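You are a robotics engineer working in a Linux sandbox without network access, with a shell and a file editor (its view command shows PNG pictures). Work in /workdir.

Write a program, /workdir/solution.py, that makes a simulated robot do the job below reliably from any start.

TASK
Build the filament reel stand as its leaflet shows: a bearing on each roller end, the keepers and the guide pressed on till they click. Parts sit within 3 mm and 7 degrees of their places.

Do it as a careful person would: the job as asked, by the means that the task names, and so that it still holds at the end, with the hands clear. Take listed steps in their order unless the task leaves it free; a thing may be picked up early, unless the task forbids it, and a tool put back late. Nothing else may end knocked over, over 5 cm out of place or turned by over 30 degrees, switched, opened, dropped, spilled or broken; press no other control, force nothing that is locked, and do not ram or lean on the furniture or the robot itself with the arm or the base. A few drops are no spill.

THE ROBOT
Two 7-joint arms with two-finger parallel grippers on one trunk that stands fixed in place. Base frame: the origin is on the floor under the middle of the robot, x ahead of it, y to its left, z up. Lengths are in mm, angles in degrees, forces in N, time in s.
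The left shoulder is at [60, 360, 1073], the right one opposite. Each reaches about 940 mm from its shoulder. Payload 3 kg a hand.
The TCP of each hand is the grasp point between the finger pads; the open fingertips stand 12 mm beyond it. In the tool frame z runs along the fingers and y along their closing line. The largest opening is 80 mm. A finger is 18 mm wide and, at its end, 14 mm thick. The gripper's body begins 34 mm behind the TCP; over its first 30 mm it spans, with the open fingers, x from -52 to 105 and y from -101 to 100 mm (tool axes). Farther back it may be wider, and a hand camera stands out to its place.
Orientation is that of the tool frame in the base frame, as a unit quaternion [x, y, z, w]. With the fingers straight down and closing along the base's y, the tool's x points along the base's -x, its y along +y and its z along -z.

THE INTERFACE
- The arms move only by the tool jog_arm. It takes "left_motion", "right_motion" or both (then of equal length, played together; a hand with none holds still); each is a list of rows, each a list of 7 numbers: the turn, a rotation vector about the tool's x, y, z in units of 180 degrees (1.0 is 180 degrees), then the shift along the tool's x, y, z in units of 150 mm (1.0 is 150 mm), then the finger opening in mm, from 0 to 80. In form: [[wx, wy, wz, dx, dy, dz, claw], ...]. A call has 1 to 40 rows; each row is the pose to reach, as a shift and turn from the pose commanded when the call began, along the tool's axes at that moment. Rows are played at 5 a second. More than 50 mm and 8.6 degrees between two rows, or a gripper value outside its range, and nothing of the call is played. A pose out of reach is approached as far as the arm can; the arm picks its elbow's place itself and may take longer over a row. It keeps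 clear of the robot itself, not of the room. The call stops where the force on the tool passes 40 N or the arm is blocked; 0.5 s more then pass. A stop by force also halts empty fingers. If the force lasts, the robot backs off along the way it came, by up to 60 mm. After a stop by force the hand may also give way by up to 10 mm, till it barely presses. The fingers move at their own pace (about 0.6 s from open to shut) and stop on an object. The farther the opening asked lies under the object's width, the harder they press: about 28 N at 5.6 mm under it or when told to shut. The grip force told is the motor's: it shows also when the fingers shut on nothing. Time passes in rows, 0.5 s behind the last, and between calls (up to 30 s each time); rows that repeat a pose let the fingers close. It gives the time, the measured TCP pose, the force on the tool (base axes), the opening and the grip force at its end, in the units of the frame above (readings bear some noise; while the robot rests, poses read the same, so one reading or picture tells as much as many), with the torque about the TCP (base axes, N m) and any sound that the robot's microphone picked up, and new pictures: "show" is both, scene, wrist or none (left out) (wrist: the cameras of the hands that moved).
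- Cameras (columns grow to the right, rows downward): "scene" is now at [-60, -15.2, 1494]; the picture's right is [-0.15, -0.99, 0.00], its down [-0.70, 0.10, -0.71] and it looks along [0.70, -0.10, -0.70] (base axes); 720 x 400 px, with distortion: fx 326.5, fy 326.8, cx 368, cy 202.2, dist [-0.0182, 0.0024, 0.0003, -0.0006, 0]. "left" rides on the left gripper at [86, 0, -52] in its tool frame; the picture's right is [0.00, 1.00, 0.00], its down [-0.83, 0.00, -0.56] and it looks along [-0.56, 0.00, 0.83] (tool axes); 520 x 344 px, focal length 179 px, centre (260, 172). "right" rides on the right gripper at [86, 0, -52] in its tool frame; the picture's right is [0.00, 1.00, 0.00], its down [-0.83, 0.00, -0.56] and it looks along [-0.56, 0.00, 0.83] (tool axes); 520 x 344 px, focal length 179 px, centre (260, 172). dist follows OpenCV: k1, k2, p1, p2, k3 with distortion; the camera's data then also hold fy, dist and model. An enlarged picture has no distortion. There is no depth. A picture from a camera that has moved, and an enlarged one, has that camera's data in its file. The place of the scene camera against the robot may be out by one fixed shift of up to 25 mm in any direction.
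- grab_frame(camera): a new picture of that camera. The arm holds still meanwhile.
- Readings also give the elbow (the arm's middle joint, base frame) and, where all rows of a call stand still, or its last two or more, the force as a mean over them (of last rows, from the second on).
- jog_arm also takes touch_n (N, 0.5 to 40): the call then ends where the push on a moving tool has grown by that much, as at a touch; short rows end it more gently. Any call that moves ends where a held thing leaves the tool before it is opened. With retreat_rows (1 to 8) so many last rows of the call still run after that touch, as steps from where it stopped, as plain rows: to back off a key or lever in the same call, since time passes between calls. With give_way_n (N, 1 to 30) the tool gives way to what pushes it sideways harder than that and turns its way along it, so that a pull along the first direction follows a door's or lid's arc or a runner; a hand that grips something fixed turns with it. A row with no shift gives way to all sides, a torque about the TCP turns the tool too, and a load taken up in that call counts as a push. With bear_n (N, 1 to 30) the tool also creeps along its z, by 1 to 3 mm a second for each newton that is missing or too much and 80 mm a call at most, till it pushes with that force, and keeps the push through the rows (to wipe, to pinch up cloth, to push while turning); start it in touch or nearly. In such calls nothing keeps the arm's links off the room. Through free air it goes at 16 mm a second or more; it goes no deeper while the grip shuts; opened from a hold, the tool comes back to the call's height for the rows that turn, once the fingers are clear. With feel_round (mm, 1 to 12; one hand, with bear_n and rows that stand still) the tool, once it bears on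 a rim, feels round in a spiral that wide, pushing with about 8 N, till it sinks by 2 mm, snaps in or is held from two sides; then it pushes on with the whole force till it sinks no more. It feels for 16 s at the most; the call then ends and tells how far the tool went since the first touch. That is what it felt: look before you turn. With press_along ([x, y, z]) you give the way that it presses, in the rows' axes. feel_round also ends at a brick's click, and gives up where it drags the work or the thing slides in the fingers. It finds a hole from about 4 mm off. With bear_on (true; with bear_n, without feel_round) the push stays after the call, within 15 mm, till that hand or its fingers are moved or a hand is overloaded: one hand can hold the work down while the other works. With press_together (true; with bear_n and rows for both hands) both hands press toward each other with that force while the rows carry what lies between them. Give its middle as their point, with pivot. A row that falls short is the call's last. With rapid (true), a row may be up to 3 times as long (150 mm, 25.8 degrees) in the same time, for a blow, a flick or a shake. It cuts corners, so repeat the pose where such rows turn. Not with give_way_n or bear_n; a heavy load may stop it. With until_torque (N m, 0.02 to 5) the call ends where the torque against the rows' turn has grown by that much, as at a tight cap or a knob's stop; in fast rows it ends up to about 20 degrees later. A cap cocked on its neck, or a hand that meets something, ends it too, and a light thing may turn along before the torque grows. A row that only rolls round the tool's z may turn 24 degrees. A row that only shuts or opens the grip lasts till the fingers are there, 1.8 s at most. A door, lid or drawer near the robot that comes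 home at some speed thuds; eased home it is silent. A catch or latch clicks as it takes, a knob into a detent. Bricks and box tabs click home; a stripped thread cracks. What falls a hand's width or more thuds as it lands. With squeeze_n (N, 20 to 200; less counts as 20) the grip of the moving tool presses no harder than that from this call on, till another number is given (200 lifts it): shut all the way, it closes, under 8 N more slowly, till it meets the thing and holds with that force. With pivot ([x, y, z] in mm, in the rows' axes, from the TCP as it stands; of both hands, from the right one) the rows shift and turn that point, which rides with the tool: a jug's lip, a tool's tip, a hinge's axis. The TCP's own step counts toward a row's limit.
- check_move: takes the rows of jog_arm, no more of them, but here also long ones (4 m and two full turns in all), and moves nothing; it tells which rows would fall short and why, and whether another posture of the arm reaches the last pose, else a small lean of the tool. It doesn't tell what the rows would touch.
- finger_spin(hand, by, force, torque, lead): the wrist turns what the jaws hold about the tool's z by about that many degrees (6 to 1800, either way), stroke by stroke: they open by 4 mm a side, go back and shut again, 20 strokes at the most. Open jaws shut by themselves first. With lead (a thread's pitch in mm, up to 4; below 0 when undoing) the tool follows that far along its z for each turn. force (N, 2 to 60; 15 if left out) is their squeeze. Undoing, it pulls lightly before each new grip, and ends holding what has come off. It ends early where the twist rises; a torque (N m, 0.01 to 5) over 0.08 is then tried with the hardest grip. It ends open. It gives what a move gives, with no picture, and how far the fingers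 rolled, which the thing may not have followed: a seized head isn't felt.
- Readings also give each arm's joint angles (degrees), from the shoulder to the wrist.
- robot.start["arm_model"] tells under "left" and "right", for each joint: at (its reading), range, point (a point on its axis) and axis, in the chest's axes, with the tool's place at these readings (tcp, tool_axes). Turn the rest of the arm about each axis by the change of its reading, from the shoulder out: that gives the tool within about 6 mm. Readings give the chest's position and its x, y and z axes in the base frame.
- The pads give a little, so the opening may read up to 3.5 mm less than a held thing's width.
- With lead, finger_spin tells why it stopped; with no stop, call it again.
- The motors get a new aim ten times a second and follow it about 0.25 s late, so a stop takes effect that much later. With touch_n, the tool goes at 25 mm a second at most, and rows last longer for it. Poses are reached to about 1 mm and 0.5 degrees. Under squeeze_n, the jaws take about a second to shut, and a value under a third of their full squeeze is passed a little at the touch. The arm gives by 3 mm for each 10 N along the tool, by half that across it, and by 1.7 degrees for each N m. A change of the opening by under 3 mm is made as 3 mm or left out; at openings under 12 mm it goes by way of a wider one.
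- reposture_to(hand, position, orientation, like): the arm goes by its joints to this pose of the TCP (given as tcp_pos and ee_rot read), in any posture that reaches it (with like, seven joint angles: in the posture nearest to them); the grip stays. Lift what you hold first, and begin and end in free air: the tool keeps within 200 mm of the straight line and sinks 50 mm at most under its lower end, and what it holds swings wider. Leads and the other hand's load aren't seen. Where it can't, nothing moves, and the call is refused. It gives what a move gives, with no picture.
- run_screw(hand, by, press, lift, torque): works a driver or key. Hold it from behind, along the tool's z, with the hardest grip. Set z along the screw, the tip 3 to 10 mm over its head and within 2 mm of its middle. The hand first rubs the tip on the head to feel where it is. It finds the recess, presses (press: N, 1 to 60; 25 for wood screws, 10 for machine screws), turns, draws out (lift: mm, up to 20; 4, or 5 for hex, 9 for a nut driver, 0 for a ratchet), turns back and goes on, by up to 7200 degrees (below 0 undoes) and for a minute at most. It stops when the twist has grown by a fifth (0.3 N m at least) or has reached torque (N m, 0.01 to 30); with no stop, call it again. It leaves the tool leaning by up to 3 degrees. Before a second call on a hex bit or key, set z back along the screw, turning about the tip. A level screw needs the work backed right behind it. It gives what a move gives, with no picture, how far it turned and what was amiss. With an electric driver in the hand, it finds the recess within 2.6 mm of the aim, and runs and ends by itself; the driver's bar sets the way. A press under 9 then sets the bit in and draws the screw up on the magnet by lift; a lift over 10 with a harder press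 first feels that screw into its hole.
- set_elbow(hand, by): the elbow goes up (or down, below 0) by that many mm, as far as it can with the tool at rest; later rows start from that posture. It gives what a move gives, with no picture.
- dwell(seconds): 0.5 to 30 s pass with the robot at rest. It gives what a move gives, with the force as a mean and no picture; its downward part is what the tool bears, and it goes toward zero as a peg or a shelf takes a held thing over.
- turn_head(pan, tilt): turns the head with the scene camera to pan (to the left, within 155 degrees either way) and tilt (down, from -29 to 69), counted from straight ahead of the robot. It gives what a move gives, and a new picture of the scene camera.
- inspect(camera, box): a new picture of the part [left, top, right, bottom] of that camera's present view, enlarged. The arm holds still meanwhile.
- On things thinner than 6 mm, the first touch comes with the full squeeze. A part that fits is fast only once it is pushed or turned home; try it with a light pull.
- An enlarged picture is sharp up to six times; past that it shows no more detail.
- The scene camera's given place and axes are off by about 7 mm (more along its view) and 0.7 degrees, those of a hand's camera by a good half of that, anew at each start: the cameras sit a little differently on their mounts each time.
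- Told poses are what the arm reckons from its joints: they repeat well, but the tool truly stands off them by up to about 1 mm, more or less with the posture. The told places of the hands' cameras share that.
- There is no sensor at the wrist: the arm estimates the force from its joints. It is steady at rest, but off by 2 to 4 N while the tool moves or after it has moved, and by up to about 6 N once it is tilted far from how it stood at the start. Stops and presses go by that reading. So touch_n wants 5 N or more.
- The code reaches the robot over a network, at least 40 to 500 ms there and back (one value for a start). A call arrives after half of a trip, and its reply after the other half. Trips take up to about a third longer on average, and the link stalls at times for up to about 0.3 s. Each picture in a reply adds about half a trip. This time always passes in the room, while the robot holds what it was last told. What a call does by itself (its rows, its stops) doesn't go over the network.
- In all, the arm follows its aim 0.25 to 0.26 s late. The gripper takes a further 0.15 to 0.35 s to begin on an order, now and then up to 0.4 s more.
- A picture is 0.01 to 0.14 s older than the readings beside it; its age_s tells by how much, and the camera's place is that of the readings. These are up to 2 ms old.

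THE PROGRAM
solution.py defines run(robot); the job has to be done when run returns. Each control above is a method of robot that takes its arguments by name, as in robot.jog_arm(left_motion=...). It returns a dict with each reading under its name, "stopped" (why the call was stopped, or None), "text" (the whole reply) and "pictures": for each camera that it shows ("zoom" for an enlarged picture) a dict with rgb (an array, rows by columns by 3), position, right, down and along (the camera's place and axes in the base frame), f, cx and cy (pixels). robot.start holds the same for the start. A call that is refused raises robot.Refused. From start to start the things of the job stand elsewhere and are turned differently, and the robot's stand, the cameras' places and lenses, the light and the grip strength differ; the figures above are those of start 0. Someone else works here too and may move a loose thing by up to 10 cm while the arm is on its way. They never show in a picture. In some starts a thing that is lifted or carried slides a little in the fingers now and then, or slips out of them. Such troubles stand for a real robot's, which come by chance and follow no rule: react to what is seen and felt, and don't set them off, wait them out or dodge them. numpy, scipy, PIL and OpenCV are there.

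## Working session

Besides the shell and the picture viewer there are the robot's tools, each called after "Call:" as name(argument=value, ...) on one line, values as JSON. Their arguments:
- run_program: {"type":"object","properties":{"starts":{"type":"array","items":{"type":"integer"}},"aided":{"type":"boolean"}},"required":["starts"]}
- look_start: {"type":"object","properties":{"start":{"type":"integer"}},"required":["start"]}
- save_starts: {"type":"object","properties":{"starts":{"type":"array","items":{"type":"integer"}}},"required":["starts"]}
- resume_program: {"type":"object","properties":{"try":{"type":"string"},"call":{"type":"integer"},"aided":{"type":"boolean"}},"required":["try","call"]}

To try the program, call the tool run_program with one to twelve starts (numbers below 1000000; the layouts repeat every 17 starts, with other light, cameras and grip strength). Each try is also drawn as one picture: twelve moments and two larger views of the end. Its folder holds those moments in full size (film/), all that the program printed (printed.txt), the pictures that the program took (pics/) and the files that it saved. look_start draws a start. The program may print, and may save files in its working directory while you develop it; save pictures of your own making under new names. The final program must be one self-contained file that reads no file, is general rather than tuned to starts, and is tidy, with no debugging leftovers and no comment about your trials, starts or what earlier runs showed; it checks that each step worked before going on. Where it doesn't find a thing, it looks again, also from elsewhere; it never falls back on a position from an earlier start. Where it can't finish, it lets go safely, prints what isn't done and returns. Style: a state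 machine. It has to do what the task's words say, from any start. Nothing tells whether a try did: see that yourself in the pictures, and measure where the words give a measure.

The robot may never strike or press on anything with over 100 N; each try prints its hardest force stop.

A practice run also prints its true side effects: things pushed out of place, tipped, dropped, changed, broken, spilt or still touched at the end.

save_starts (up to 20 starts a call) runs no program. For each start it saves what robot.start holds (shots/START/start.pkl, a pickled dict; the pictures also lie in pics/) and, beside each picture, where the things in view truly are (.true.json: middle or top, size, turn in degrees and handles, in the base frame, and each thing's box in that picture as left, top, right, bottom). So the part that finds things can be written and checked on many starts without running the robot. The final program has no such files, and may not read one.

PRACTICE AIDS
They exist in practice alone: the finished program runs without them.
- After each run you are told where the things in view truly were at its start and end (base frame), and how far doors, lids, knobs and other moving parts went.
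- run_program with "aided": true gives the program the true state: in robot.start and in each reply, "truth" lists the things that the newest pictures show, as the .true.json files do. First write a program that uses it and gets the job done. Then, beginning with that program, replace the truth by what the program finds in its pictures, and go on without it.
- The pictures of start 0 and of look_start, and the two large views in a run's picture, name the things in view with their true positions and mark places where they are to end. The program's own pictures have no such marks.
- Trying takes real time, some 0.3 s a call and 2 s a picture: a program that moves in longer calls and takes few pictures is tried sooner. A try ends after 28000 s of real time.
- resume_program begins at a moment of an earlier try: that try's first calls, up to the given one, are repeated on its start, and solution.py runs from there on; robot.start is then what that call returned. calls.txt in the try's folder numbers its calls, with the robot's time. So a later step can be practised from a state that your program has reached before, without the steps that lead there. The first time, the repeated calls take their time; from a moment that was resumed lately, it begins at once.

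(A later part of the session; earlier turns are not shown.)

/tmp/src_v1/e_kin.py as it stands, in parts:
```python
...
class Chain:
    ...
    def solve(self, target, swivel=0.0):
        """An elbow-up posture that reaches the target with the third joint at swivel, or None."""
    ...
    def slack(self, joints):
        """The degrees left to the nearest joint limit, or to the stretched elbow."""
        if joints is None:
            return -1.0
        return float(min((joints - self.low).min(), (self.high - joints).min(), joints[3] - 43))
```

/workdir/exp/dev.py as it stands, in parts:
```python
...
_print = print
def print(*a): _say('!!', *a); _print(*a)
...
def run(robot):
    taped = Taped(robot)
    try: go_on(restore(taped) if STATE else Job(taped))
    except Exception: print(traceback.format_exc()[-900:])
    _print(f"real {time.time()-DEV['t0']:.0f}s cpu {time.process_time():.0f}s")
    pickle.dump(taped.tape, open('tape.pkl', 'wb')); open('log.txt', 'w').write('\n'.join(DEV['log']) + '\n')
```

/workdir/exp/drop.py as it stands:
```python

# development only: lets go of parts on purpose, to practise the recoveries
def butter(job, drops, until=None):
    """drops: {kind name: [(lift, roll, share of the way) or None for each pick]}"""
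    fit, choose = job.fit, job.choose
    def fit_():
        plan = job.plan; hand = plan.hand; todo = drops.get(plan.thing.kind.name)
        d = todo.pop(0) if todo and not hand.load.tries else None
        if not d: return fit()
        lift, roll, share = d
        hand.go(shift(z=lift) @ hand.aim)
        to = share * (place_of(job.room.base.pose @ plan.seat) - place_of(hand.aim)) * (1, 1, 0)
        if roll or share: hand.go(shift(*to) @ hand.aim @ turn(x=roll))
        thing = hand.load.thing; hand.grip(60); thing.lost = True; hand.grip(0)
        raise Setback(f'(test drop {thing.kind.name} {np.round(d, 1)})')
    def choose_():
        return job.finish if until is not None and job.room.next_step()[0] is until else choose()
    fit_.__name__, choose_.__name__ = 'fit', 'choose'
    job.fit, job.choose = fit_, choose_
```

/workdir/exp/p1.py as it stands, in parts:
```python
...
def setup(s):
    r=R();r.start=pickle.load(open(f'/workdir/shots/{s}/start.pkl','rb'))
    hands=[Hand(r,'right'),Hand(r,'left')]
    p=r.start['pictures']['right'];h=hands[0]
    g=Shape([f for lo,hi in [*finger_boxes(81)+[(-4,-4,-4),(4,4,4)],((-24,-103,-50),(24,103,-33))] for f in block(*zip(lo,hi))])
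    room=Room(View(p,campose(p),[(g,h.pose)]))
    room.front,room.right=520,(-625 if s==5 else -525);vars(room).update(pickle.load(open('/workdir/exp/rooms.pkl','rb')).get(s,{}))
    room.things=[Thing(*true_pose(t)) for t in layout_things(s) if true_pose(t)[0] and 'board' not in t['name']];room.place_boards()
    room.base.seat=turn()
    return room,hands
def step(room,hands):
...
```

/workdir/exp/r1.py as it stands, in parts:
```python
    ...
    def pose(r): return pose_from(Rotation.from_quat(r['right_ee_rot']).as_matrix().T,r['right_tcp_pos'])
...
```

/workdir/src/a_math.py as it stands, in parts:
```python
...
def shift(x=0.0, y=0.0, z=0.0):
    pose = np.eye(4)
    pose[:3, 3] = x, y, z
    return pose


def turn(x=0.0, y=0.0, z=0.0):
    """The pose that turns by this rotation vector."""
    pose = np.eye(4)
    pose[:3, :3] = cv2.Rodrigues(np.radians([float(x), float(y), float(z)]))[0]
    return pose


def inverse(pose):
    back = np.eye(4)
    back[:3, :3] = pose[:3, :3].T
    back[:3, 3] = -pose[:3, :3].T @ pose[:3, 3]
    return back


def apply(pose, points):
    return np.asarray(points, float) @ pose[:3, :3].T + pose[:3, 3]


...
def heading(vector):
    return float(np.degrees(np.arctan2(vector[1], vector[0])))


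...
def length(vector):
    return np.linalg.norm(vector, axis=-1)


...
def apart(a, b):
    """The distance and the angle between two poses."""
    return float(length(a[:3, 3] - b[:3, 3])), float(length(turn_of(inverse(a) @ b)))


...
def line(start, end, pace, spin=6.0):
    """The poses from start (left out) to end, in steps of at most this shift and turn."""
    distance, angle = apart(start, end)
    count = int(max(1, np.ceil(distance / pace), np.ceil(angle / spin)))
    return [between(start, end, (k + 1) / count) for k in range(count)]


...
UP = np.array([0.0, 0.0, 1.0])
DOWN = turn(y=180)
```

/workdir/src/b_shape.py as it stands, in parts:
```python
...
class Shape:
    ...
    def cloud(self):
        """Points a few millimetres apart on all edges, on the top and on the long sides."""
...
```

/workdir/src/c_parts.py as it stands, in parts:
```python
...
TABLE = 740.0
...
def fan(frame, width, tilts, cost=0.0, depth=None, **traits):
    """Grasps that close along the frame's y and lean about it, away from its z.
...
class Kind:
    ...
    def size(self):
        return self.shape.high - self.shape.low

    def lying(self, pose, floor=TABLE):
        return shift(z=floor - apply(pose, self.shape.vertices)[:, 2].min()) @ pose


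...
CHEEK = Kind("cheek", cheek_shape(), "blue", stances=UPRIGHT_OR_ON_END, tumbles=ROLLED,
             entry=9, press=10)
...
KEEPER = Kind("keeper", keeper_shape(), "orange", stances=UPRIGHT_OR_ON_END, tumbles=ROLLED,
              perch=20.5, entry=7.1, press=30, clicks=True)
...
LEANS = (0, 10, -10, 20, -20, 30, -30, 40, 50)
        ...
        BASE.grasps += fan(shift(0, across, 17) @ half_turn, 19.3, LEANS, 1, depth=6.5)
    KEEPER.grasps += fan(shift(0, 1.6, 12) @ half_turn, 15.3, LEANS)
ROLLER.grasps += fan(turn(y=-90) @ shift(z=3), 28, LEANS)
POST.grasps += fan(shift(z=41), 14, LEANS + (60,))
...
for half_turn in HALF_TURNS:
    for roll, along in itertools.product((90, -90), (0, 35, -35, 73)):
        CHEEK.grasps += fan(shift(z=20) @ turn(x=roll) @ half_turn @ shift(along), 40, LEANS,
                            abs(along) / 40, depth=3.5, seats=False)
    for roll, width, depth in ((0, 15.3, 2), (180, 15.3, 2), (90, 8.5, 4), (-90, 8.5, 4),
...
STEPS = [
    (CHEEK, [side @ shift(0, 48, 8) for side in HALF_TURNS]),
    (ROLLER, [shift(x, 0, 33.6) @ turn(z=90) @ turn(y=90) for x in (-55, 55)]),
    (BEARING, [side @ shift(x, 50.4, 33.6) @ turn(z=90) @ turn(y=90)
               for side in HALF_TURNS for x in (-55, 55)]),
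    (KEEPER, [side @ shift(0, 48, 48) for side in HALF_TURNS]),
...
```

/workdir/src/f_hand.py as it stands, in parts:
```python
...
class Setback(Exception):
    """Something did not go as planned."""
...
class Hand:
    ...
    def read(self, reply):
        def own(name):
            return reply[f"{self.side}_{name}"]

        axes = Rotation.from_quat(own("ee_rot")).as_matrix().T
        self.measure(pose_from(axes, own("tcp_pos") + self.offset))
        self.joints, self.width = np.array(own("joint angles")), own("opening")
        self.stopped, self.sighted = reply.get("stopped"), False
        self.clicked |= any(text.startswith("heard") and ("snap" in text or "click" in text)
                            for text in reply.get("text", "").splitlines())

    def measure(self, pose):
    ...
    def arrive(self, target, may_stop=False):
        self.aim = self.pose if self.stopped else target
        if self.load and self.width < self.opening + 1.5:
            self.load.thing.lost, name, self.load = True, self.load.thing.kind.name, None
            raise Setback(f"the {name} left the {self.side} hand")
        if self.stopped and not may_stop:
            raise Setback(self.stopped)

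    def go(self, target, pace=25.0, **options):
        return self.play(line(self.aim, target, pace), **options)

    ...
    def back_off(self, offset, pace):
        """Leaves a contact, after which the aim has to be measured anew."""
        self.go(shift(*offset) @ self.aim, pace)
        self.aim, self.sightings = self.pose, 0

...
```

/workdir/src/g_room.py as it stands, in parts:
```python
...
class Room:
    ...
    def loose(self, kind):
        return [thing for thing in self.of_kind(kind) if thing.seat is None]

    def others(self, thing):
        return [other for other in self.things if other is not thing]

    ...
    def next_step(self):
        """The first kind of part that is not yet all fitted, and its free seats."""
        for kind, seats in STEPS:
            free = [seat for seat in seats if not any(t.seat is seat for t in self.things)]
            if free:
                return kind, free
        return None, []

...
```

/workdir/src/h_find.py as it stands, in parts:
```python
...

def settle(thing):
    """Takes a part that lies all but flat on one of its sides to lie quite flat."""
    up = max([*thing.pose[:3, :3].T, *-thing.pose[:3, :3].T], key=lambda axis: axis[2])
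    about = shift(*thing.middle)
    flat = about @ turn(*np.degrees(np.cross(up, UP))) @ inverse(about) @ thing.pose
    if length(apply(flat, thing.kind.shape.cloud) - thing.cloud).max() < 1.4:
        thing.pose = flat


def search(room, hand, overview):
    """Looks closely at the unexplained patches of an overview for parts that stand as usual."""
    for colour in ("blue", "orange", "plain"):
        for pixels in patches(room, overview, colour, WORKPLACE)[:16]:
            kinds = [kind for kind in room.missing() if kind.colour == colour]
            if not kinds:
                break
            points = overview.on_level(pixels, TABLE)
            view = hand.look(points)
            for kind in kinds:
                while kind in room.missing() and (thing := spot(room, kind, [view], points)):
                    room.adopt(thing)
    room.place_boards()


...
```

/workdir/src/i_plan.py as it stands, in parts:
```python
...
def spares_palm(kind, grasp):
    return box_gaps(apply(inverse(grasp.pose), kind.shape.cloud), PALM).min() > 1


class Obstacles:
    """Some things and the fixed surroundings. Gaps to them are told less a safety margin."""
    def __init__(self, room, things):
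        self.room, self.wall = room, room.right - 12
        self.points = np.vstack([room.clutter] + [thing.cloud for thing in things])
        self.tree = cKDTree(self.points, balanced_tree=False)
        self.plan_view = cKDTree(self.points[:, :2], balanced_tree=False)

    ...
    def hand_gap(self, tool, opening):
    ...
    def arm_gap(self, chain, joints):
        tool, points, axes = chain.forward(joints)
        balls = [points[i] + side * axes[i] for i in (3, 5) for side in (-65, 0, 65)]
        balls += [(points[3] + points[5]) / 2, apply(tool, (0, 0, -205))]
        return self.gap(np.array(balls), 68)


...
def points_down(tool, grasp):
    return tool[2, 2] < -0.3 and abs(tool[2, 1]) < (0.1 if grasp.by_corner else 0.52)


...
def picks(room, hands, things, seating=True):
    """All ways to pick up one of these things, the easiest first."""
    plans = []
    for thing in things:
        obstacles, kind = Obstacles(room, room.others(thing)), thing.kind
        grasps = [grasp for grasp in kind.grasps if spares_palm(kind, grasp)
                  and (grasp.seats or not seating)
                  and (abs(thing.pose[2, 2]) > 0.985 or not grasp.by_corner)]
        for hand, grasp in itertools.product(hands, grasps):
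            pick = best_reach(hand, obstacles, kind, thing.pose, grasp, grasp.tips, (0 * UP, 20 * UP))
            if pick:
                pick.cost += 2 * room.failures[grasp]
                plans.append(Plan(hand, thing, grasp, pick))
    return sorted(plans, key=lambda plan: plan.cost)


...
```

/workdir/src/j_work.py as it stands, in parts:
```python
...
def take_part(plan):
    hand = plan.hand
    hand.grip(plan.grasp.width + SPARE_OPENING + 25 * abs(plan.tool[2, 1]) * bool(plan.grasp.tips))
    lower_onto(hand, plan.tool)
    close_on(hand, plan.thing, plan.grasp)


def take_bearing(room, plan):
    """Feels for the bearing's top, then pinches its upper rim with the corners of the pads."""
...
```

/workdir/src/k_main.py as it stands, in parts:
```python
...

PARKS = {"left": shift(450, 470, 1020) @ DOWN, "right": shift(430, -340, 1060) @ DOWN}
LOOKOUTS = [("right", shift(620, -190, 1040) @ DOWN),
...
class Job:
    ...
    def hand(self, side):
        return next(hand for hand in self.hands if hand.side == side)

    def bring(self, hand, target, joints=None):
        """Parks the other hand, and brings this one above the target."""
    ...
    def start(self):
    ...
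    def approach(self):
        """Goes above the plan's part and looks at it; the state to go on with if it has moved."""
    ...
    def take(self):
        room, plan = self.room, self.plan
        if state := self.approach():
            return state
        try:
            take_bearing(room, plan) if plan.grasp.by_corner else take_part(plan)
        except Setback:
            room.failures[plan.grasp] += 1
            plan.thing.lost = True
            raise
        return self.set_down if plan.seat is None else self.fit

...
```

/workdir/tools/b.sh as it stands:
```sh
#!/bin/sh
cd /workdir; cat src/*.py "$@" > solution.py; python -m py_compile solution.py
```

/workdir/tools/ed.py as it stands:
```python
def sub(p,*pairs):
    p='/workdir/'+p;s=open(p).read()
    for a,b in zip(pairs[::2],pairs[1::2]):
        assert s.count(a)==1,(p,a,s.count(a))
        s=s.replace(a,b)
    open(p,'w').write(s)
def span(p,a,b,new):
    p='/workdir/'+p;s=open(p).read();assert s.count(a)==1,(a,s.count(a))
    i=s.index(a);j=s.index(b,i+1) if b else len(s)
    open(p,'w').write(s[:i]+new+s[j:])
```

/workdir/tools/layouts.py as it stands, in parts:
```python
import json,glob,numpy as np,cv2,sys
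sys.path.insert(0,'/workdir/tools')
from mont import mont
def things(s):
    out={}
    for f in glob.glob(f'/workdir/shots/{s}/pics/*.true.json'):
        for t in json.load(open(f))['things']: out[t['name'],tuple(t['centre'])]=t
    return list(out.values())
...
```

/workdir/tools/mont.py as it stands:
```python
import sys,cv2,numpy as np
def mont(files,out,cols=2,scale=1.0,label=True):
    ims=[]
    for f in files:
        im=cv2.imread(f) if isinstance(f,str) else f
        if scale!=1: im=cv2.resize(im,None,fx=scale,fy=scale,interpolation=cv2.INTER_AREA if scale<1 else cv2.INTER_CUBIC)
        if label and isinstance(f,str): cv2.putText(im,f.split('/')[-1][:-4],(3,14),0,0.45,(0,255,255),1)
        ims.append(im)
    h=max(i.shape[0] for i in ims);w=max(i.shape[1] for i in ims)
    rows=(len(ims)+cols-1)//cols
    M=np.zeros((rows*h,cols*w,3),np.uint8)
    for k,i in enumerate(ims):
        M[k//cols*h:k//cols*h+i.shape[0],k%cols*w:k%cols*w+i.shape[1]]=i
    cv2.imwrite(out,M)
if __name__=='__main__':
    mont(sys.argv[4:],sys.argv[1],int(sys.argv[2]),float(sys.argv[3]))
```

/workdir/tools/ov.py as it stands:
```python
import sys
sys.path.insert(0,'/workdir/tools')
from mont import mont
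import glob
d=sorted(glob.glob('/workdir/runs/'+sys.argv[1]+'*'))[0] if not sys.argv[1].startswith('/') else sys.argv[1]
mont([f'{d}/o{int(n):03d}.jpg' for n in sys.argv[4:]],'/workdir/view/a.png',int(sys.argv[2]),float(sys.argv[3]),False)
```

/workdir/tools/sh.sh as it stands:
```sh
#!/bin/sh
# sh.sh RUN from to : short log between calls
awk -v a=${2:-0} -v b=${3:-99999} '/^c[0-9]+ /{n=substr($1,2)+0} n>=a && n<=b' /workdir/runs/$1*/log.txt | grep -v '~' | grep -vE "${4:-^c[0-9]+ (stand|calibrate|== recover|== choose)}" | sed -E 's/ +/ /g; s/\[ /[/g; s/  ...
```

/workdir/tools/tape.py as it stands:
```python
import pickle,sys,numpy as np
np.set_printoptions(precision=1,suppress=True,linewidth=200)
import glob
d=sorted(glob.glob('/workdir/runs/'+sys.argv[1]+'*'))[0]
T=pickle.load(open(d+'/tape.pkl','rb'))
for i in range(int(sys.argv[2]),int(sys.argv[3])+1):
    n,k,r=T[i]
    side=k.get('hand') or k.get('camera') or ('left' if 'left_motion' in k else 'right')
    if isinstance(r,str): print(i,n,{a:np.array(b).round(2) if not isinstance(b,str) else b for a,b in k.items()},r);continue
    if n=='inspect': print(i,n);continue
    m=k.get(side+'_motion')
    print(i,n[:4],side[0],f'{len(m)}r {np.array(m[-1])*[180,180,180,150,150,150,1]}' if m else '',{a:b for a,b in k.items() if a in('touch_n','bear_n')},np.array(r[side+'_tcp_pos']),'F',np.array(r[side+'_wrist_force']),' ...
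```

View /workdir/view/a.png

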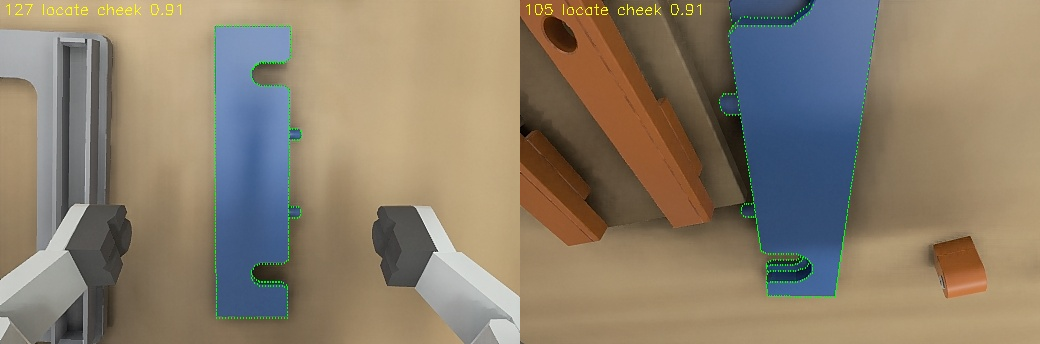

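```bash
cd /workdir && python tools/tape.py 028_start9 181 196 | cut -c1-230; python - <<'EOF'
import pickle
t=pickle.load(open('/workdir/runs/028_start9/tape.pkl','rb'))
for i in (123,192,193): print(i,t[i][2]['text'][:330].replace('\n',' | '))
EOF
python tools/ov.py 028_start9 2 1 171 120
```

```text
181 repo r  {} [ 430.7 -339.5 1060. ] F [ 1.3 -0.2  0.9] w 79.6 0.1 j [  3 -31   0 150   0  60   3] 
182 repo l  {} [ 704.5  222.8 1027.8] F [ 0.1 -0.6 -1.1] w 79.6 0.0 j [ 17  17   1 108 -46  51 -40] 
183 reposture_to {'hand': 'left', 'position': array([ 659.8, -247.4,  952.4]), 'orientation': array([ 0.8, -0. ,  0.6,  0. ]), 'like': array([ 50.6,  53.8,   1.5,  68.4, -92.8,  47.9, -64.3])} it found no way there; nothing moved
184 jog_ l 5r [  0.    0.    0.  -63.4   0.4 -96.8  80. ] {} [ 675.9  124.1 1078.6] F [-1.  -0.4 -2. ] w 79.6 0.0 j [ 24  16   6 101 -43  63 -38] 
185 reposture_to {'hand': 'left', 'position': array([ 644.9, -206.4, 1002.4]), 'orientation': array([ 0.8, -0. ,  0.6,  0. ]), 'like': array([ 50.6,  40.8,  -0.4,  83.2, -93.9,  46.2, -61.7])} it found no way there; nothing moved
186 jog_ l 11r [   0.     0.     0.  -122.3   11.  -223.4   80. ] {} [ 616.6  -87.4 1208. ] F [-0.1 -0.4 -2.3] w 79.6 0.0 j [ 44  37  11  49 -43 100 -40] 
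187 repo l  {} [ 615.7 -123.9 1082.6] F [-0.8 -0.1 -0.7] w 79.6 0.0 j [ 50  21  -3 103 -96  43 -61] 
188 jog_ l 8r [   0.     0.     0.  -106.8  122.7   86.7   80. ] {} [ 643.  -199.7 1002. ] F [-3.8  0.7 -2.4] w 79.6 0.0 j [ 51  40  -1  85 -94  46 -61] 
189 inspect
190 jog_ l 1r [ 0.  0.  0.  0.  0.  0. 23.] {} [ 643.1 -199.5 1002.2] F [-3.7  0.7 -2.5] w 22.8 0.0 j [ 51  40  -1  85 -94  46 -61] 
191 jog_ l 9r [   0.2    0.     0.  -141.2   46.    69.1   23. ] {} [ 643.1 -199.5 1002.2] F [-3.7  0.7 -2.6] w 22.8 0.0 j [ 51  40  -1  85 -94  46 -61] 
192 jog_ l 6r [  0.    0.    0.  -24.4   0.    8.9  23. ] {'touch_n': 11} [ 643.  -199.5  976.5] F [-2.7  2.2 -0.2] w 22.8 0.0 j [ 52  42  -2  84 -96  46 -58] 
193 jog_ l 1r [0. 0. 0. 0. 0. 0. 0.] {} [ 643.  -199.5  976.6] F [-2.8  2.1 -0.2] w 0.0 30.0 j [ 52  42  -2  84 -96  46 -58] 
194 jog_ l 3r [0. 0. 0. 0. 0. 0. 0.] {} [ 643.  -199.5  976.6] F [-2.7  2.  -0.2] w 0.0 29.6 j [ 52  42  -2  84 -96  46 -58] 
195 jog_ r 1r [ 0.  0.  0.  0.  0.  0. 80.] {} [ 430.7 -339.3 1060.1] F [ 1.7  0.2 -0.6] w 79.6 0.1 j [  3 -31   0 151   0  60   3] 
196 jog_ l 1r [ 0.  0.  0.  0.  0.  0. 11.] {} [ 643.  -199.5  976.6] F [-2.8  2.1 -0.2] w 11.0 0.1 j [ 52  42  -2  84 -96  46 -58] 
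123 t: 230.5 | left_tcp_pos: [450.0, 469.9, 1019.9] | left_ee_rot: [0.001, 1.0, 0.002, 0.0] | left_wrist_force: [0.4, -0.8, 0.3] | left_mean force: [0.42, -0.8, 0.32] | left_torque: [0.14, 0.07, -0.04] | left_opening: 80.0 | left_finger_force: 0.2 | left_joint angles: [-15.3, -21.1, -0.4, 149.0, -0.4, 52.1, -15.5] | left_elbow: [25.0, 351.1, 1398.1] | 
192 t: 383.8 | left_tcp_pos: [643.0, -199.5, 976.5] | left_ee_rot: [0.819, 0.0, 0.574, 0.0] | left_wrist_force: [-2.7, 2.2, -0.2] | left_torque: [0.48, -0.3, -0.21] | left_opening: 22.8 | left_finger_force: 0.0 | left_joint angles: [51.5, 42.2, -1.8, 84.3, -95.7, 46.0, -58.2] | left_elbow: [232.0, 148.1, 1252.0] | right_tcp_pos: [430.7, -339.3, 1060.
193 t: 385.4 | left_tcp_pos: [643.0, -199.5, 976.6] | left_ee_rot: [0.819, 0.0, 0.574, 0.0] | left_wrist_force: [-2.8, 2.1, -0.2] | left_mean force: [-2.74, 2.13, -0.2] | left_torque: [0.51, -0.32, -0.21] | left_opening: 0.0 | left_finger_force: 30.0 | left_joint angles: [51.5, 42.1, -1.8, 84.3, -95.6, 46.0, -58.2] | left_elbow: [232.0, 148.1, 1252.0
```

View /workdir/view/a.png

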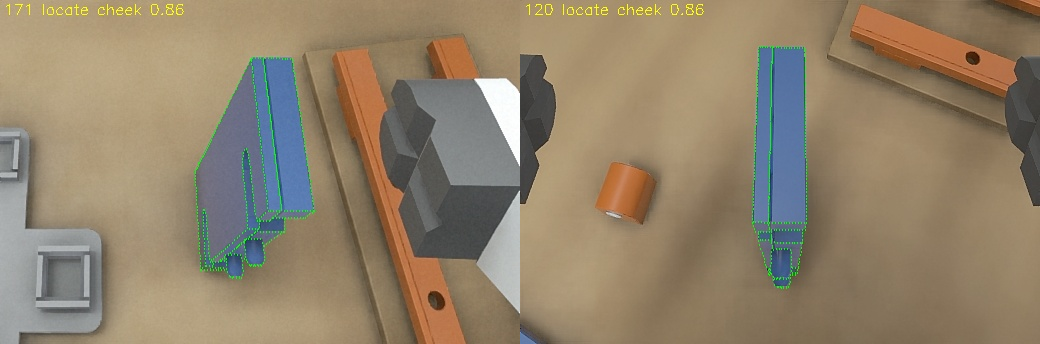

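```bash
cd /workdir && python - <<'EOF'
import pickle,glob,re,collections
t=pickle.load(open('/workdir/runs/028_start9/tape.pkl','rb'))
print([k for k in t[188][2] if not k.startswith(('left','right'))])
for i in (188,191): print(i,[l for l in t[i][2]['text'].splitlines() if not re.match('(left_|right_|chest|head|t:)',l)])
c=collections.Counter()
for f in glob.glob('/workdir/runs/02[2-8]*/tape.pkl'):
    for i,e in enumerate(pickle.load(open(f,'rb'))[1:],1):
        if isinstance(e[2],dict) and e[0]!='inspect':
            for l in e[2]['text'].splitlines():
                if not re.match('(left_|right_|chest|head|t:|heard)',l): c[re.sub(r'-?[\d.]+','#',l)[:170].replace('right','H').replace('left hand','H hand')]+=1
for k,v in c.most_common(): print(v,k)
EOF
```

```text
['stopped', 'text', 't', 'chest position', 'chest axes', 'head pan, tilt', 'pictures']
188 ['left hand out of reach, approached as far as the arm can: row 6 (row 6: the arm would meet the other arm; short by 25.0 mm and 0.0 degrees)', "left joints allow a turn about the tool's z of: [140.0, 0.0]"]
191 ['left hand out of reach, approached as far as the arm can: row 1 (row 1: the arm would meet the other arm; short by 24.0 mm and 0.0 degrees)', "left joints allow a turn about the tool's z of: [140.0, 0.0]"]
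1774 H joints allow a turn about the tool's z of: [#, #]
972 left joints allow a turn about the tool's z of: [#, #]
121 stopped in row # (H hand): the force on the tool changed by as much as was asked; the commanded pose now lies on the row's line, as far along as the tool got
19 H hand out of reach, approached as far as the arm can: row # (row #: the arm would meet the other arm; short by # mm and # degrees)
7 stopped in row # (H hand): the held thing left the tool; the commanded pose is now the measured one
1 H hand out of reach, approached as far as the arm can: row # (row #: the arm is stretched; short by # mm and # degrees)
1 stopped (H hand): the held thing left the tool; the commanded pose is now the measured one
```

```bash
cd /workdir && cat > /tmp/e.py <<'EOF'
import sys; sys.path.insert(0,'/workdir/tools')
from ed import *
sub('src/f_hand.py','''        self.stopped, self.sighted = reply.get("stopped"), False
        self.clicked |= any(text.startswith("heard") and ("snap" in text or "click" in text)
                            for text in reply.get("text", "").splitlines())
''','''        self.stopped, self.told, self.sighted = reply.get("stopped"), reply.get("text", ""), False
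        self.clicked |= any(text.startswith("heard") and ("snap" in text or "click" in text)
                            for text in self.told.splitlines())
''','''        self.aim = self.pose if self.stopped else target
''','''        fell_short = "out of reach" in self.told
        self.aim = self.pose if self.stopped or fell_short else target
''','''            raise Setback(self.stopped)
''','''            raise Setback(self.stopped)
        if fell_short and max(apart(self.pose, target)) > 4:
            raise Setback(f"the {self.side} arm falls short of its goal")
''')
sub('src/k_main.py','PARKS = {"left": shift(450, 470, 1020) @ DOWN, "right": shift(430, -340, 1060) @ DOWN}','PARKS = {"left": shift(400, 500, 1130) @ DOWN, "right": shift(340, -360, 1280) @ DOWN}',
'''        if state := self.approach():
            return state
        try:
            take_bearing(room, plan) if plan.grasp.by_corner else take_part(plan)
        except Setback:
            room.failures[plan.grasp] += 1
''','''        try:
            if state := self.approach():
                return state
            take_bearing(room, plan) if plan.grasp.by_corner else take_part(plan)
        except Setback:
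            room.failures.update([plan.grasp, (plan.hand, plan.thing.kind)])
''')
sub('src/i_plan.py','pick.cost += 2 * room.failures[grasp]','pick.cost += room.failures[grasp] + room.failures[hand, kind]')
span('src/h_find.py','def settle(','def search','''def settle(thing):
    """Takes a part that lies all but flat on a side, or all but on the table, to lie quite so."""
    up = max([*thing.pose[:3, :3].T, *-thing.pose[:3, :3].T], key=lambda axis: axis[2])
    about = shift(*thing.middle)
    flat = about @ turn(*np.degrees(np.cross(up, UP))) @ inverse(about) @ thing.pose
    if length(apply(flat, thing.kind.shape.cloud) - thing.cloud).max() < 1.2 + thing.kind.size.max() / 150:
        thing.pose = flat
    if thing.cloud[:, 2].min() < TABLE + 2.5:
        thing.pose = thing.kind.lying(thing.pose)


''')
sub('src/c_parts.py','''    for roll, along in itertools.product((90, -90), (0, 35, -35, 73)):
        CHEEK.grasps += fan(shift(z=20) @ turn(x=roll) @ half_turn @ shift(along), 40, LEANS,
                            abs(along) / 40, depth=3.5, seats=False)''','''    for roll, along, depth in itertools.product((90, -90), (0, 35, -35, 73), (3.5, 0.5)):
        CHEEK.grasps += fan(shift(z=20) @ turn(x=roll) @ half_turn @ shift(along), 40, LEANS,
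                            abs(along) / 40 + 3.5 - depth, depth, seats=False)''',
'''    KEEPER.grasps += fan(shift(0, 1.6, 12) @ half_turn, 15.3, LEANS)
''','''    for along in (0, -12, 12):
        KEEPER.grasps += fan(shift(along, 1.6, 12) @ half_turn, 15.3, LEANS, abs(along) / 6)
''')
EOF
python /tmp/e.py; cat > /tmp/t.py <<'EOF'
exec(open('/workdir/exp/p1.py').read())
room,hands=setup(15)
for h in hands: j=h.chain.solve(PARKS[h.side]);print(j,h.chain.slack(j))
while room.next_step()[0] is not KEEPER: step(room,hands)
print(step(room,hands))
def why(room,th,seating=True):
    kind=th.kind;ob=Obstacles(room,room.others(th));rows=[];print(th.middle,heading(th.pose[:3,0]),room.right)
    for g in kind.grasps:
      for tw in kind.twins:
        T=th.pose@tw@g.pose
        if points_down(T,g) and (g.seats or not seating) and spares_palm(kind,g):
            gap=ob.hand_gap(T,g.width+11)
            for h in hands:
              best=max([(h.chain.slack(j:=h.chain.solve(T,sw)), -99 if j is None else ob.arm_gap(h.chain,j),sw) for sw in (0,-25,25,-50,50)],key=lambda r:min(r[0],r[1]+5))
              rows.append((min(gap,best[0]-5,best[1]),gap,*best,h.side,g.seats,T[:3,2].round(2),round(heading(T[:3,1]))))
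    for r in sorted(rows,key=lambda r:-r[0]-50*(r[3]>-99))[:4]: print(np.round(r[:5],1),*r[5:])
why(room,room.loose(KEEPER)[0])
EOF
python /tmp/t.py; python - <<'EOF'
import sys; sys.path.insert(0,'/workdir/tools')
from layouts import things
for s in range(17): print(s,min((t['centre'][1],round(t['yaw'])) for t in things(s) if t['name']=='bearing keeper'),min((t['centre'][1],round(t['yaw'])) for t in things(s) if t['name'] in('guide post','filament guide')),end=' | ')
EOF
```

```text
[  0.02 -47.07   0.   128.53   0.    98.54   0.  ] 45.465779887264915
[-22.42 -34.46   0.   142.86   0.    71.6  -22.4 ] 31.135194217599434
 keR0/1
[ 726.02 -428.87  761.2 ] -8.0 -520.0
[ -1.   -1.   46.4  68.8 -25. ] right True [-0.07 -0.5  -0.87] 82
[ -1.   -1.   38.1  73.8 -25. ] right True [-0.24 -0.46 -0.85] 82
[ -1.   -1.   49.8  60.8 -25. ] right True [ 0.1  -0.51 -0.85] 82
[ -1.   -1.   23.   73.8 -25. ] right True [-0.4  -0.42 -0.81] 82
0 (-371.0, -10) (-399.0, 51) | 1 (-390.0, 0) (-379.0, 164) | 2 (-385.0, -12) (-338.0, 28) | 3 (-473.0, 7) (-523.0, -115) | 4 (-413.0, 18) (-272.0, 20) | 5 (-499.0, 8) (-143.0, -78) | 6 (-376.0, -14) (-454.0, -97) | 7 (-374.0, -5) (-493.0, 72) | 8 (-400.0, 2) (-292.0, -153) | 9 (-372.0, 7) (-196.0, -74) | 10 (-365.0, 6) (-323.0, -151) | 11 (-363.0, -6) (-348.0, -77) | 12 (-391.0, -10) (-295.0, 133) | 13 (-399.0, -26) (-361.0, -144) | 14 (-403.0, -32) (-246.0, -119) | 15 (-429.0, -8) (-335.0, -82) | 16 (-393.0, 12) (-357.0, 4) | 
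```

```bash
cd /workdir && cat > /tmp/t.py <<'EOF'
import pickle,cv2,numpy as np,sys
sys.path.insert(0,'/workdir/tools')
from mont import mont
ims=[]
for s in (15,3,7,12):
    p=pickle.load(open(f'/workdir/shots/{s}/start.pkl','rb'))['pictures']['scene']
    X,Y=np.mgrid[1400:200:-6,-350:-850:-2.]
    P=np.dstack([X,Y,0*X])-p['position']
    L=P@np.array([p['right'],p['down'],p['along']]).T
    uv=cv2.projectPoints(L.reshape(-1,3),np.zeros(3),np.zeros(3),np.array([[p['f'],0,p['cx']],[0,p.get('fy',p['f']),p['cy']],[0,0,1]]),np.array(p.get('dist',[0]*5),float))[0].reshape(*X.shape,2).astype(np.float32)
    im=cv2.remap(p['rgb'][...,::-1].copy(),uv,None,cv2.INTER_CUBIC)
    for y in (-500,-550,-600,-650,-700): cv2.line(im,(int((-350-y)/2),0),(int((-350-y)/2),25),(0,0,255));cv2.putText(im,str(-y),(int((-350-y)/2)-10,36),0,0.3,(0,255,255))
    ims.append(im)
mont(ims,'/workdir/view/a.png',4)
EOF
python /tmp/t.py
```

```text
(no output)
```

View /workdir/view/a.png

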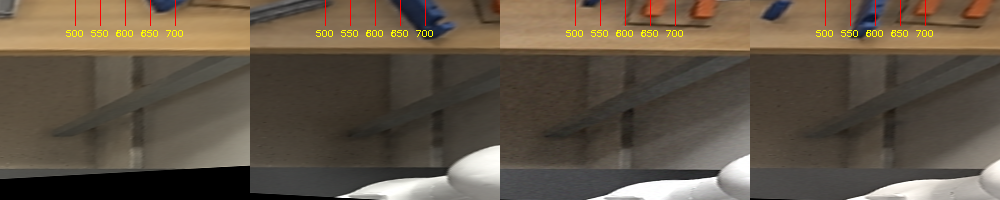

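```bash
cd /workdir && sed -i 's/room, room.right - 12/room, room.right - 20/' src/i_plan.py && cat > /tmp/x.py <<'EOF'
def go_on(job):
    del STEPS[1:3]
    butter(job, dict(keeper=[(45, 0, 0), None, None, (55, 25, 0.3)], post=[(50, 15, 0)], guide=[(50, 25, 0)])); job.run()
    h = job.hand('right'); job.bring(h, shift(700, -410, 860) @ DOWN); h.go(shift(700, -460, 860) @ DOWN, 1.5, touch_n=7)
    _print('wall', h.pose[1, 3] - 103, h.stopped); h.back_off((0, 60, 0), 10)
EOF
tools/b.sh exp/dev.py exp/drop.py /tmp/x.py
```

```text
(no output)
```

Call:
run_program(starts=[15,10])

```text
start 15: the program ran to its end; ended at 502 s after 339 calls; force stops 0; side effects: none; picture: runs/029_start15/film.png
truly, at the start (base frame, mm): reel stand base middle [686.0, -123.0, 751.0], turned 175.0 degrees; side cheek middle [860.0, -26.0, 764.0], turned -103.0 degrees; side cheek middle [709.0, -309.0, 764.0], turned 14.0 degrees; reel roller middle [738.0, 160.0, 770.0], turned -86.0 degrees; black-sealed bearing middle [571.0, 145.0, 761.0], turned -86.0 degrees; black-sealed bearing middle [576.0, 81.0, 761.0], turned -86.0 degrees; reel roller middle [743.0, 90.0, 770.0], turned -86.0 degrees; black-sealed bearing middle [626.0, 149.0, 761.0], turned -86.0 degrees; black-sealed bearing middle [631.0, 85.0, 761.0], turned -86.0 degrees; guide post middle [843.0, -222.0, 767.0], turned -86.0 degrees; bearing keeper middle [733.0, -382.0, 761.0], turned -8.0 degrees; bearing keeper middle [726.0, -429.0, 761.0], turned -8.0 degrees; filament guide middle [907.0, -335.0, 754.0], turned -82.0 degrees; roller parts board middle [679.0, 121.0, 752.0], turned -86.0 degrees; sun gear middle [827.0, 408.0, 780.0], turned -90.0 degrees; red-sealed bearing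 middle [827.0, 474.0, 761.0], turned -90.0 degrees
truly, at the end (base frame, mm): reel stand base middle [688.0, -123.0, 751.0], turned 175.0 degrees; side cheek middle [709.0, -76.0, 771.0], turned -5.0 degrees; side cheek middle [701.0, -172.0, 771.0], turned 175.0 degrees; reel roller middle [738.0, 160.0, 770.0], turned -86.0 degrees; black-sealed bearing middle [571.0, 145.0, 761.0], turned -86.0 degrees; black-sealed bearing middle [576.0, 81.0, 761.0], turned -86.0 degrees; reel roller middle [743.0, 90.0, 770.0], turned -86.0 degrees; black-sealed bearing middle [626.0, 149.0, 761.0], turned -86.0 degrees; black-sealed bearing middle [631.0, 85.0, 761.0], turned -86.0 degrees; guide post middle [599.0, -115.0, 775.0], turned 175.0 degrees; bearing keeper middle [700.0, -174.0, 789.0], turned 175.0 degrees; bearing keeper middle [709.0, -75.0, 789.0], turned -5.0 degrees; filament guide middle [984.0, -306.0, 749.0], turned -176.0 degrees; keeper board middle [730.0, -407.0, 750.0], turned -98.0 degrees
Setback: (test drop keeper [45  0  0])
Setback: (test drop post [50 15  0])
Setback: (test drop guide [50 25  0])
Setback: no guide is found that can be fitted
Setback: no guide is found that can be fitted
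Setback: no guide is found that can be fitted
Not done, still to be fitted: 1 x guide
wall -550.951530677573 stopped in row 30 (right hand): the force on the tool changed by as much as was asked; the commanded pose now lies on the row's line, as far along as the tool got
real 548s cpu 31s

start 10: the program ran to its end; ended at 463 s after 317 calls; force stops 0; side effects: none; picture: runs/029_start10/film.png
truly, at the start (base frame, mm): reel stand base middle [679.0, -118.0, 751.0], turned 27.0 degrees; side cheek middle [841.0, -89.0, 764.0], turned -96.0 degrees; side cheek middle [703.0, -260.0, 764.0], turned -7.0 degrees; reel roller middle [765.0, 190.0, 770.0], turned -86.0 degrees; black-sealed bearing middle [599.0, 175.0, 761.0], turned -86.0 degrees; black-sealed bearing middle [603.0, 111.0, 761.0], turned -86.0 degrees; reel roller middle [770.0, 120.0, 770.0], turned -86.0 degrees; black-sealed bearing middle [654.0, 179.0, 761.0], turned -86.0 degrees; black-sealed bearing middle [658.0, 115.0, 761.0], turned -86.0 degrees; guide post middle [797.0, -323.0, 767.0], turned -151.0 degrees; bearing keeper middle [678.0, -317.0, 761.0], turned 6.0 degrees; bearing keeper middle [683.0, -365.0, 761.0], turned 6.0 degrees; filament guide middle [858.0, -239.0, 754.0], turned 143.0 degrees; keeper board middle [681.0, -343.0, 750.0], turned -84.0 degrees; roller parts board middle [706.0, 151.0, 752.0], turned -86.0 degrees
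truly, at the end (base frame, mm): reel stand base middle [677.0, -121.0, 751.0], turned 27.0 degrees; side cheek middle [640.0, -86.0, 771.0], turned 27.0 degrees; side cheek middle [683.0, -172.0, 771.0], turned -153.0 degrees; reel roller middle [765.0, 190.0, 770.0], turned -86.0 degrees; black-sealed bearing middle [599.0, 175.0, 761.0], turned -86.0 degrees; black-sealed bearing middle [603.0, 111.0, 761.0], turned -86.0 degrees; reel roller middle [770.0, 120.0, 770.0], turned -86.0 degrees; black-sealed bearing middle [654.0, 179.0, 761.0], turned -86.0 degrees; black-sealed bearing middle [658.0, 115.0, 761.0], turned -86.0 degrees; guide post middle [756.0, -81.0, 775.0], turned 27.0 degrees; bearing keeper middle [684.0, -173.0, 789.0], turned -153.0 degrees; bearing keeper middle [639.0, -85.0, 789.0], turned 27.0 degrees; filament guide middle [756.0, -81.0, 808.0], turned -153.0 degrees; keeper board middle [681.0, -343.0, 750.0], turned -84.0 degrees
Setback: (test drop keeper [45  0  0])
Setback: (test drop post [50 15  0])
Setback: the right arm falls short of its goal
The stand is built.
wall -551.7368876220198 stopped in row 31 (right hand): the force on the tool changed by as much as was asked; the commanded pose now lies on the row's line, as far along as the tool got
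real 607s cpu 30s
```

```bash
cd /workdir && X='^c[0-9]+ (stand|calibrate|== recover|== choose|== fit|load|sits|locate)'; tools/sh.sh 029_start15 72 999 "$X"; echo; tools/sh.sh 029_start10 72 999 "$X"
```

```text
c76 == survey t100
c83 spot keeper 1.81 0.84 [732 -380 760] [-0. -0. 1.]
c83 == take keeper right at[732. -380. 772.] lean0 cost0.3 seat[0. 48. 48.] t108
c89 closed 14.6
c96 touch 1.71 800
c97 heard: snap
c97 pressed 0 799 True
c101 == take keeper right at[726. -429. 772.] lean0 cost1.1 seat[-0. -48. 48.] t139
c108 closed 14.6
c115 touch 1.79 801
c116 heard: snap
c116 pressed 0 800 True
c120 == take post right at[842. -221. 781.] lean10 cost1.5 seat[106. 0. 8.] t169
c127 closed 13.5
!! Setback: (test drop post [50 15 0])
c136 == survey t191
c143 spot post 1.69 0.74 [845 -263 746 ] [-1. 0.02 0.01]
c143 == rake post right at[846. -264. 769.] lean25 cost1.7 to[805. -237. 747. 68. 70. -68.] t198
c151 == review t218
c156 spot post 1.65 0.74 [806 -264 746] [-1. 0.01 0.05]
c156 == take post right at[807. -277. 757.] lean20 cost6.7 to[670. -245. 740. -0. -0. -120.] t223
c162 closed 13.1
c162 == set_down t237
c170 stood -1.1
c173 == review t256
c179 spot post 1.62 0.74 [671 -246 766 ] [0. 0. 1.]
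c179 == take post right at[671. -247. 781.] lean0 cost0.1 seat[106. 0. 8.] t263
c185 closed 13.5
c192 touch -0.32 788
c193 pressed 0 788 False
c197 == take guide right at[906. -335. 757.] lean30 cost5.2 seat[106. 0. 54.] t291
c205 closed 17.8
!! Setback: (test drop guide [50 25 0])
c214 == survey t317
c233 spot guide 0 0
c237 spot guide 0 0
!! Setback: no guide is found that can be fitted
c244 == survey t361
c264 spot guide 0 0
!! Setback: no guide is found that can be fitted
c271 == survey t401
c291 spot guide 0 0
c295 spot guide 0 0
!! Setback: no guide is found that can be fitted
c301 == survey t441
c318 spot guide 0 0
c322 spot guide 0 0
c329 spot guide 0 0
c334 == finish t486
!! Not done, still to be fitted: 1 x guide

c74 == survey t99
c81 spot keeper 1.77 0.82 [676 -316 759] [0. -0.07 1. ]
c81 == take keeper right at[677. -317. 771.] lean0 cost0.2 seat[-0. -48. 48.] t112
c87 closed 14.5
c94 touch 1.36 799
c95 pressed 0 799 False
c96 no click view #110
c97 no click view #111
c97 no click
c99 pressed 1.5 799 False
c100 no click view #112
c101 no click view #113
c101 no click
c103 pressed 1.5 799 False
c104 no click view #114
c105 no click view #115
c105 no click
c108 touch 1.28 799
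c109 pressed 0 799 False
c110 no click view #116
c111 no click view #117
c111 no click
c113 pressed 1.5 799 False
c114 no click view #118
c115 no click view #119
c115 no click
c117 pressed 1.5 799 False
c118 no click view #120
c119 no click view #121
c119 no click
c122 touch 1.54 799
c123 pressed 0 799 False
c124 no click view #122
c125 no click view #123
c125 no click
c127 pressed 1.5 799 False
c128 no click view #124
c129 no click view #125
c129 no click
c131 pressed 1.5 799 False
c132 no click view #126
c133 no click view #127
c133 no click
c136 touch 1.21 799
c137 pressed 0 799 False
c138 no click view #128
c139 no click view #129
c139 no click
c141 pressed 1.5 799 False
c142 no click view #130
c143 no click view #131
c143 no click
c145 pressed 1.5 799 False
c146 no click view #132
c147 no click view #133
c147 no click
c150 touch 1.29 799
c151 pressed 0 799 False
c152 no click view #134
c153 no click view #135
c153 no click
c155 pressed 1.5 799 False
c156 no click view #136
c157 no click view #137
c157 no click
c159 pressed 1.5 799 False
c160 no click view #138
c161 no click view #139
c161 no click
c164 touch 1.25 799
c165 heard: snap
c165 pressed 0 798 True
c169 == take keeper right at[683. -365. 772.] lean0 cost0.4 seat[0. 48. 48.] t217
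c176 closed 14.5
c183 touch 1.04 801
c184 heard: snap
c184 pressed 0 800 True
c188 == take post right at[796. -322. 781.] lean0 cost0.2 seat[106. 0. 8.] t246
c195 closed 13.2
!! Setback: (test drop post [50 15 0])
c204 == survey t270
c212 spot post 1.77 0.82 [821 -296 746] [-1. -0.01 -0.01]
c212 == take post right at[829. -287. 755.] lean0 cost3.0 to[621. 30. 747. 55. 77. -55.] t280
c218 closed 13.0
c218 == set_down t293
c225 stood -1.78
c228 == review t310
c233 spot post 1.76 0.82 [630 6.92 745] [-1. 0. 0.02]
c233 == take post right at[635. -4. 757.] lean20 cost8.3 to[630. -20. 740. 0. 0. 150.] t320
c239 closed 13.0
c239 == set_down t334
c247 stood -0.22
c250 == review t352
c256 spot post 1.78 0.82 [630 -20.07 766] [-0. -0. 1.]
c256 == take post right at[631. -20. 781.] lean0 cost0.2 seat[106. 0. 8.] t359
c262 closed 13.2
c269 touch -0.6 789
c270 pressed 0 789 False
c274 == take guide right at[856. -239. 757.] lean20 cost2.3 seat[106. 0. 54.] t386
c278 == review t392
c282 spot guide 0.0 0.0 [857 -237 753] [-0.01 -0.04 1. ]
c282 == survey t400
c289 spot guide 1.86 0.88 [900 -319 753] [-0.01 -0.01 1. ]
c289 == take guide right at[900. -320. 757.] lean30 cost5.1 seat[106. 0. 54.] t411
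c295 closed 17.4
!! Setback: the right arm falls short of its goal
c304 touch 1.79 812
c305 heard: snap
c305 pressed 0 811 True
c309 == finish t443
!! The stand is built.
```

```bash
cd /workdir && tools/sh.sh 029_start10 82 93 zzz; python - <<'EOF'
import pickle,numpy as np
from scipy.spatial.transform import Rotation as R
np.set_printoptions(precision=1,suppress=True,linewidth=200)
def show(run,calls):
    t=pickle.load(open(f'/workdir/runs/{run}/tape.pkl','rb'));r0=R.from_quat(t[calls[0]][2]['right_ee_rot']);print(run)
    for i in calls:
        n,k,r=t[i];print(i,[x for x in k if 'motion' not in x][:1],np.array(r['right_tcp_pos']),(r0.inv()*R.from_quat(r['right_ee_rot'])).as_rotvec(degrees=True),'F',r0.inv().apply(r['right_wrist_force']),'T',r0.inv().apply(r['right_torque']).round(2)*10,'snap' in r['text'])
show('029_start10',[93,94,95,98,99,103,107,108,109,122,123,136,137,163,164,165])
show('029_start10',[182,183,184])
show('025_start40',[301,302,303,304])
show('025_start38',[310,311,312,313])
EOF
python tools/ov.py 029_start10 3 0.8 108 110 111
```

```text
c83 locate keeper #104 s0.90 at[676 -317 759] d[-0.55 0.58 0.01 0. -0.01 0.12]
c87 closed 14.5
c87 == fit t124
c90 load keeper #105 s0.90 at[685 -167 828] d[0.3 0.1 -1.36 -0.01 -0.17 0.09]
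c90 stand #106 s0.82 at[663 -124 739] d[0.91 0.79 -0.3 -0.09 0.03 -0.16]
c92 load keeper #107 s0.96 at[675 -147 807] d[0.05 0. -0.13 -0. 0.05 0.01]
c92 stand #108 s0.40 at[663 -123 740. ] d[0.03 0.83 -0.03 -0.02 0.01 0.27]
c92 stand #109 s0.69 at[663 -123 739] d[0.08 0.74 -0.08 -0.02 0.02 0.16]
029_start10
93 [] [ 686.1 -169.1  808.9] [0. 0. 0.] F [-1.2 -0.8 -0. ] T [-1.6  1.   1.6] False
94 ['touch_n'] [ 686.7 -168.8  799.7] [ 0.  -0.1  0. ] F [-1.8  0.5 -1.6] T [0.  0.1 1.4] False
95 ['bear_n'] [ 686.9 -168.9  799.3] [-0.3 -0.2 -0.1] F [  4.3   0.3 -28.3] T [-1.3  1.4  1.2] False
98 [] [ 687.1 -169.   799.3] [-0.3 -0.2 -0.1] F [ -0.9   2.1 -23.7] T [-1.6  1.3  1.2] False
99 ['bear_n'] [ 687.1 -169.   799.3] [-0.4 -0.2 -0.1] F [ -0.9   1.3 -29. ] T [-1.9  2.1  1.2] False
103 ['bear_n'] [ 687.2 -169.2  799.3] [-0.4 -0.2 -0.1] F [ -2.3   2.8 -28.5] T [-2.   2.   1.3] False
107 [] [ 684.3 -170.8  799.5] [ 0.  -0.  -0.1] F [ 1.4  1.9 -8.2] T [-0.3 -2.6  2. ] False
108 ['touch_n'] [ 684.4 -170.7  799.7] [0.2 0.3 0. ] F [-1.3 -0.5 -2. ] T [-0.5 -1.2  1.9] False
109 ['bear_n'] [ 684.5 -170.6  799.2] [ 0.  -0.1  0. ] F [  1.4   0.5 -28.5] T [-1.3  1.2  1.6] False
122 ['touch_n'] [ 682.9 -172.6  799.9] [0.1 0.5 0. ] F [ 0.8  0.3 -0.7] T [-0.  -3.7  2.3] False
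123 ['bear_n'] [ 683.2 -172.5  799.1] [-0.1 -0.  -0.1] F [  1.3  -0.2 -27. ] T [-1.6 -2.4  1.8] False
136 ['touch_n'] [ 682.9 -172.4  799.7] [-0.1  0.3 -0.3] F [ 0.2  0.8 -1.6] T [ 0.4 -2.3  1.4] False
137 ['bear_n'] [ 683.  -172.4  799.2] [ 0.  -0.  -0.4] F [  3.3   1.5 -30.1] T [-0.8 -2.4  1.2] False
163 [] [ 684.2 -171.7  799.5] [ 0.   0.5 -0.1] F [ 2.8 -1.2 -7. ] T [-2.1 -1.5  0.4] False
164 ['touch_n'] [ 684.2 -171.7  799.6] [ 0.   0.4 -0.1] F [-0.1  0.4 -0.8] T [ 0.1 -0.3  0.9] False
165 ['bear_n'] [ 684.1 -171.7  798.1] [-0.1  0.1 -0.1] F [  1.9  -0.5 -25.9] T [-0.7  1.   0.1] True
029_start10
182 [] [638.1 -84.2 811.7] [0. 0. 0.] F [0.3 1.2 0.7] T [1.  1.8 0.3] False
183 ['touch_n'] [638.5 -83.9 801.3] [-0.1 -0.1  0. ] F [-1.2 -0.5 -4.9] T [-0.6  0.7  0.6] False
184 ['bear_n'] [638.2 -83.7 800.1] [-0.1  0.6 -0. ] F [ -4.6  -0.2 -29.2] T [-0.1  0.7  1.1] True
025_start40
301 [] [664.9 -50.  810.7] [0. 0. 0.] F [-2.5 -0.  -0.7] T [ 2.1  3.1 -0.2] False
302 ['touch_n'] [664.8 -50.  802.4] [-0.   0.3 -0. ] F [-1.5  1.1 -0.6] T [2.5 2.3 0.7] False
303 ['bear_n'] [665.4 -49.4 801.6] [-0.3 -0.4  0. ] F [  1.5   0.8 -27.6] T [3.3 3.6 0.2] False
304 ['bear_n'] [665.5 -49.3 801.6] [-0.3 -0.4  0. ] F [  3.8   0.2 -31.4] T [3.4 3.1 0.3] False
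025_start38
310 [] [674.2 -26.6 810.6] [0. 0. 0.] F [0.8 1.6 0.7] T [ 1.1  1.8 -0.3] False
311 ['touch_n'] [673.7 -27.  800.7] [ 0.5  0.1 -0.1] F [ 1.7  2.2 -0.9] T [ 3.2 -0.4 -1. ] False
312 ['bear_n'] [674.3 -26.4 800.2] [ 0.6 -0.3 -0.1] F [  4.6  -0.1 -28.5] T [ 6.1  2.1 -2.1] False
313 ['bear_n'] [674.3 -26.4 800.2] [ 0.6 -0.5 -0.1] F [  4.7   0.9 -30.1] T [ 6.   2.  -2.1] False
```

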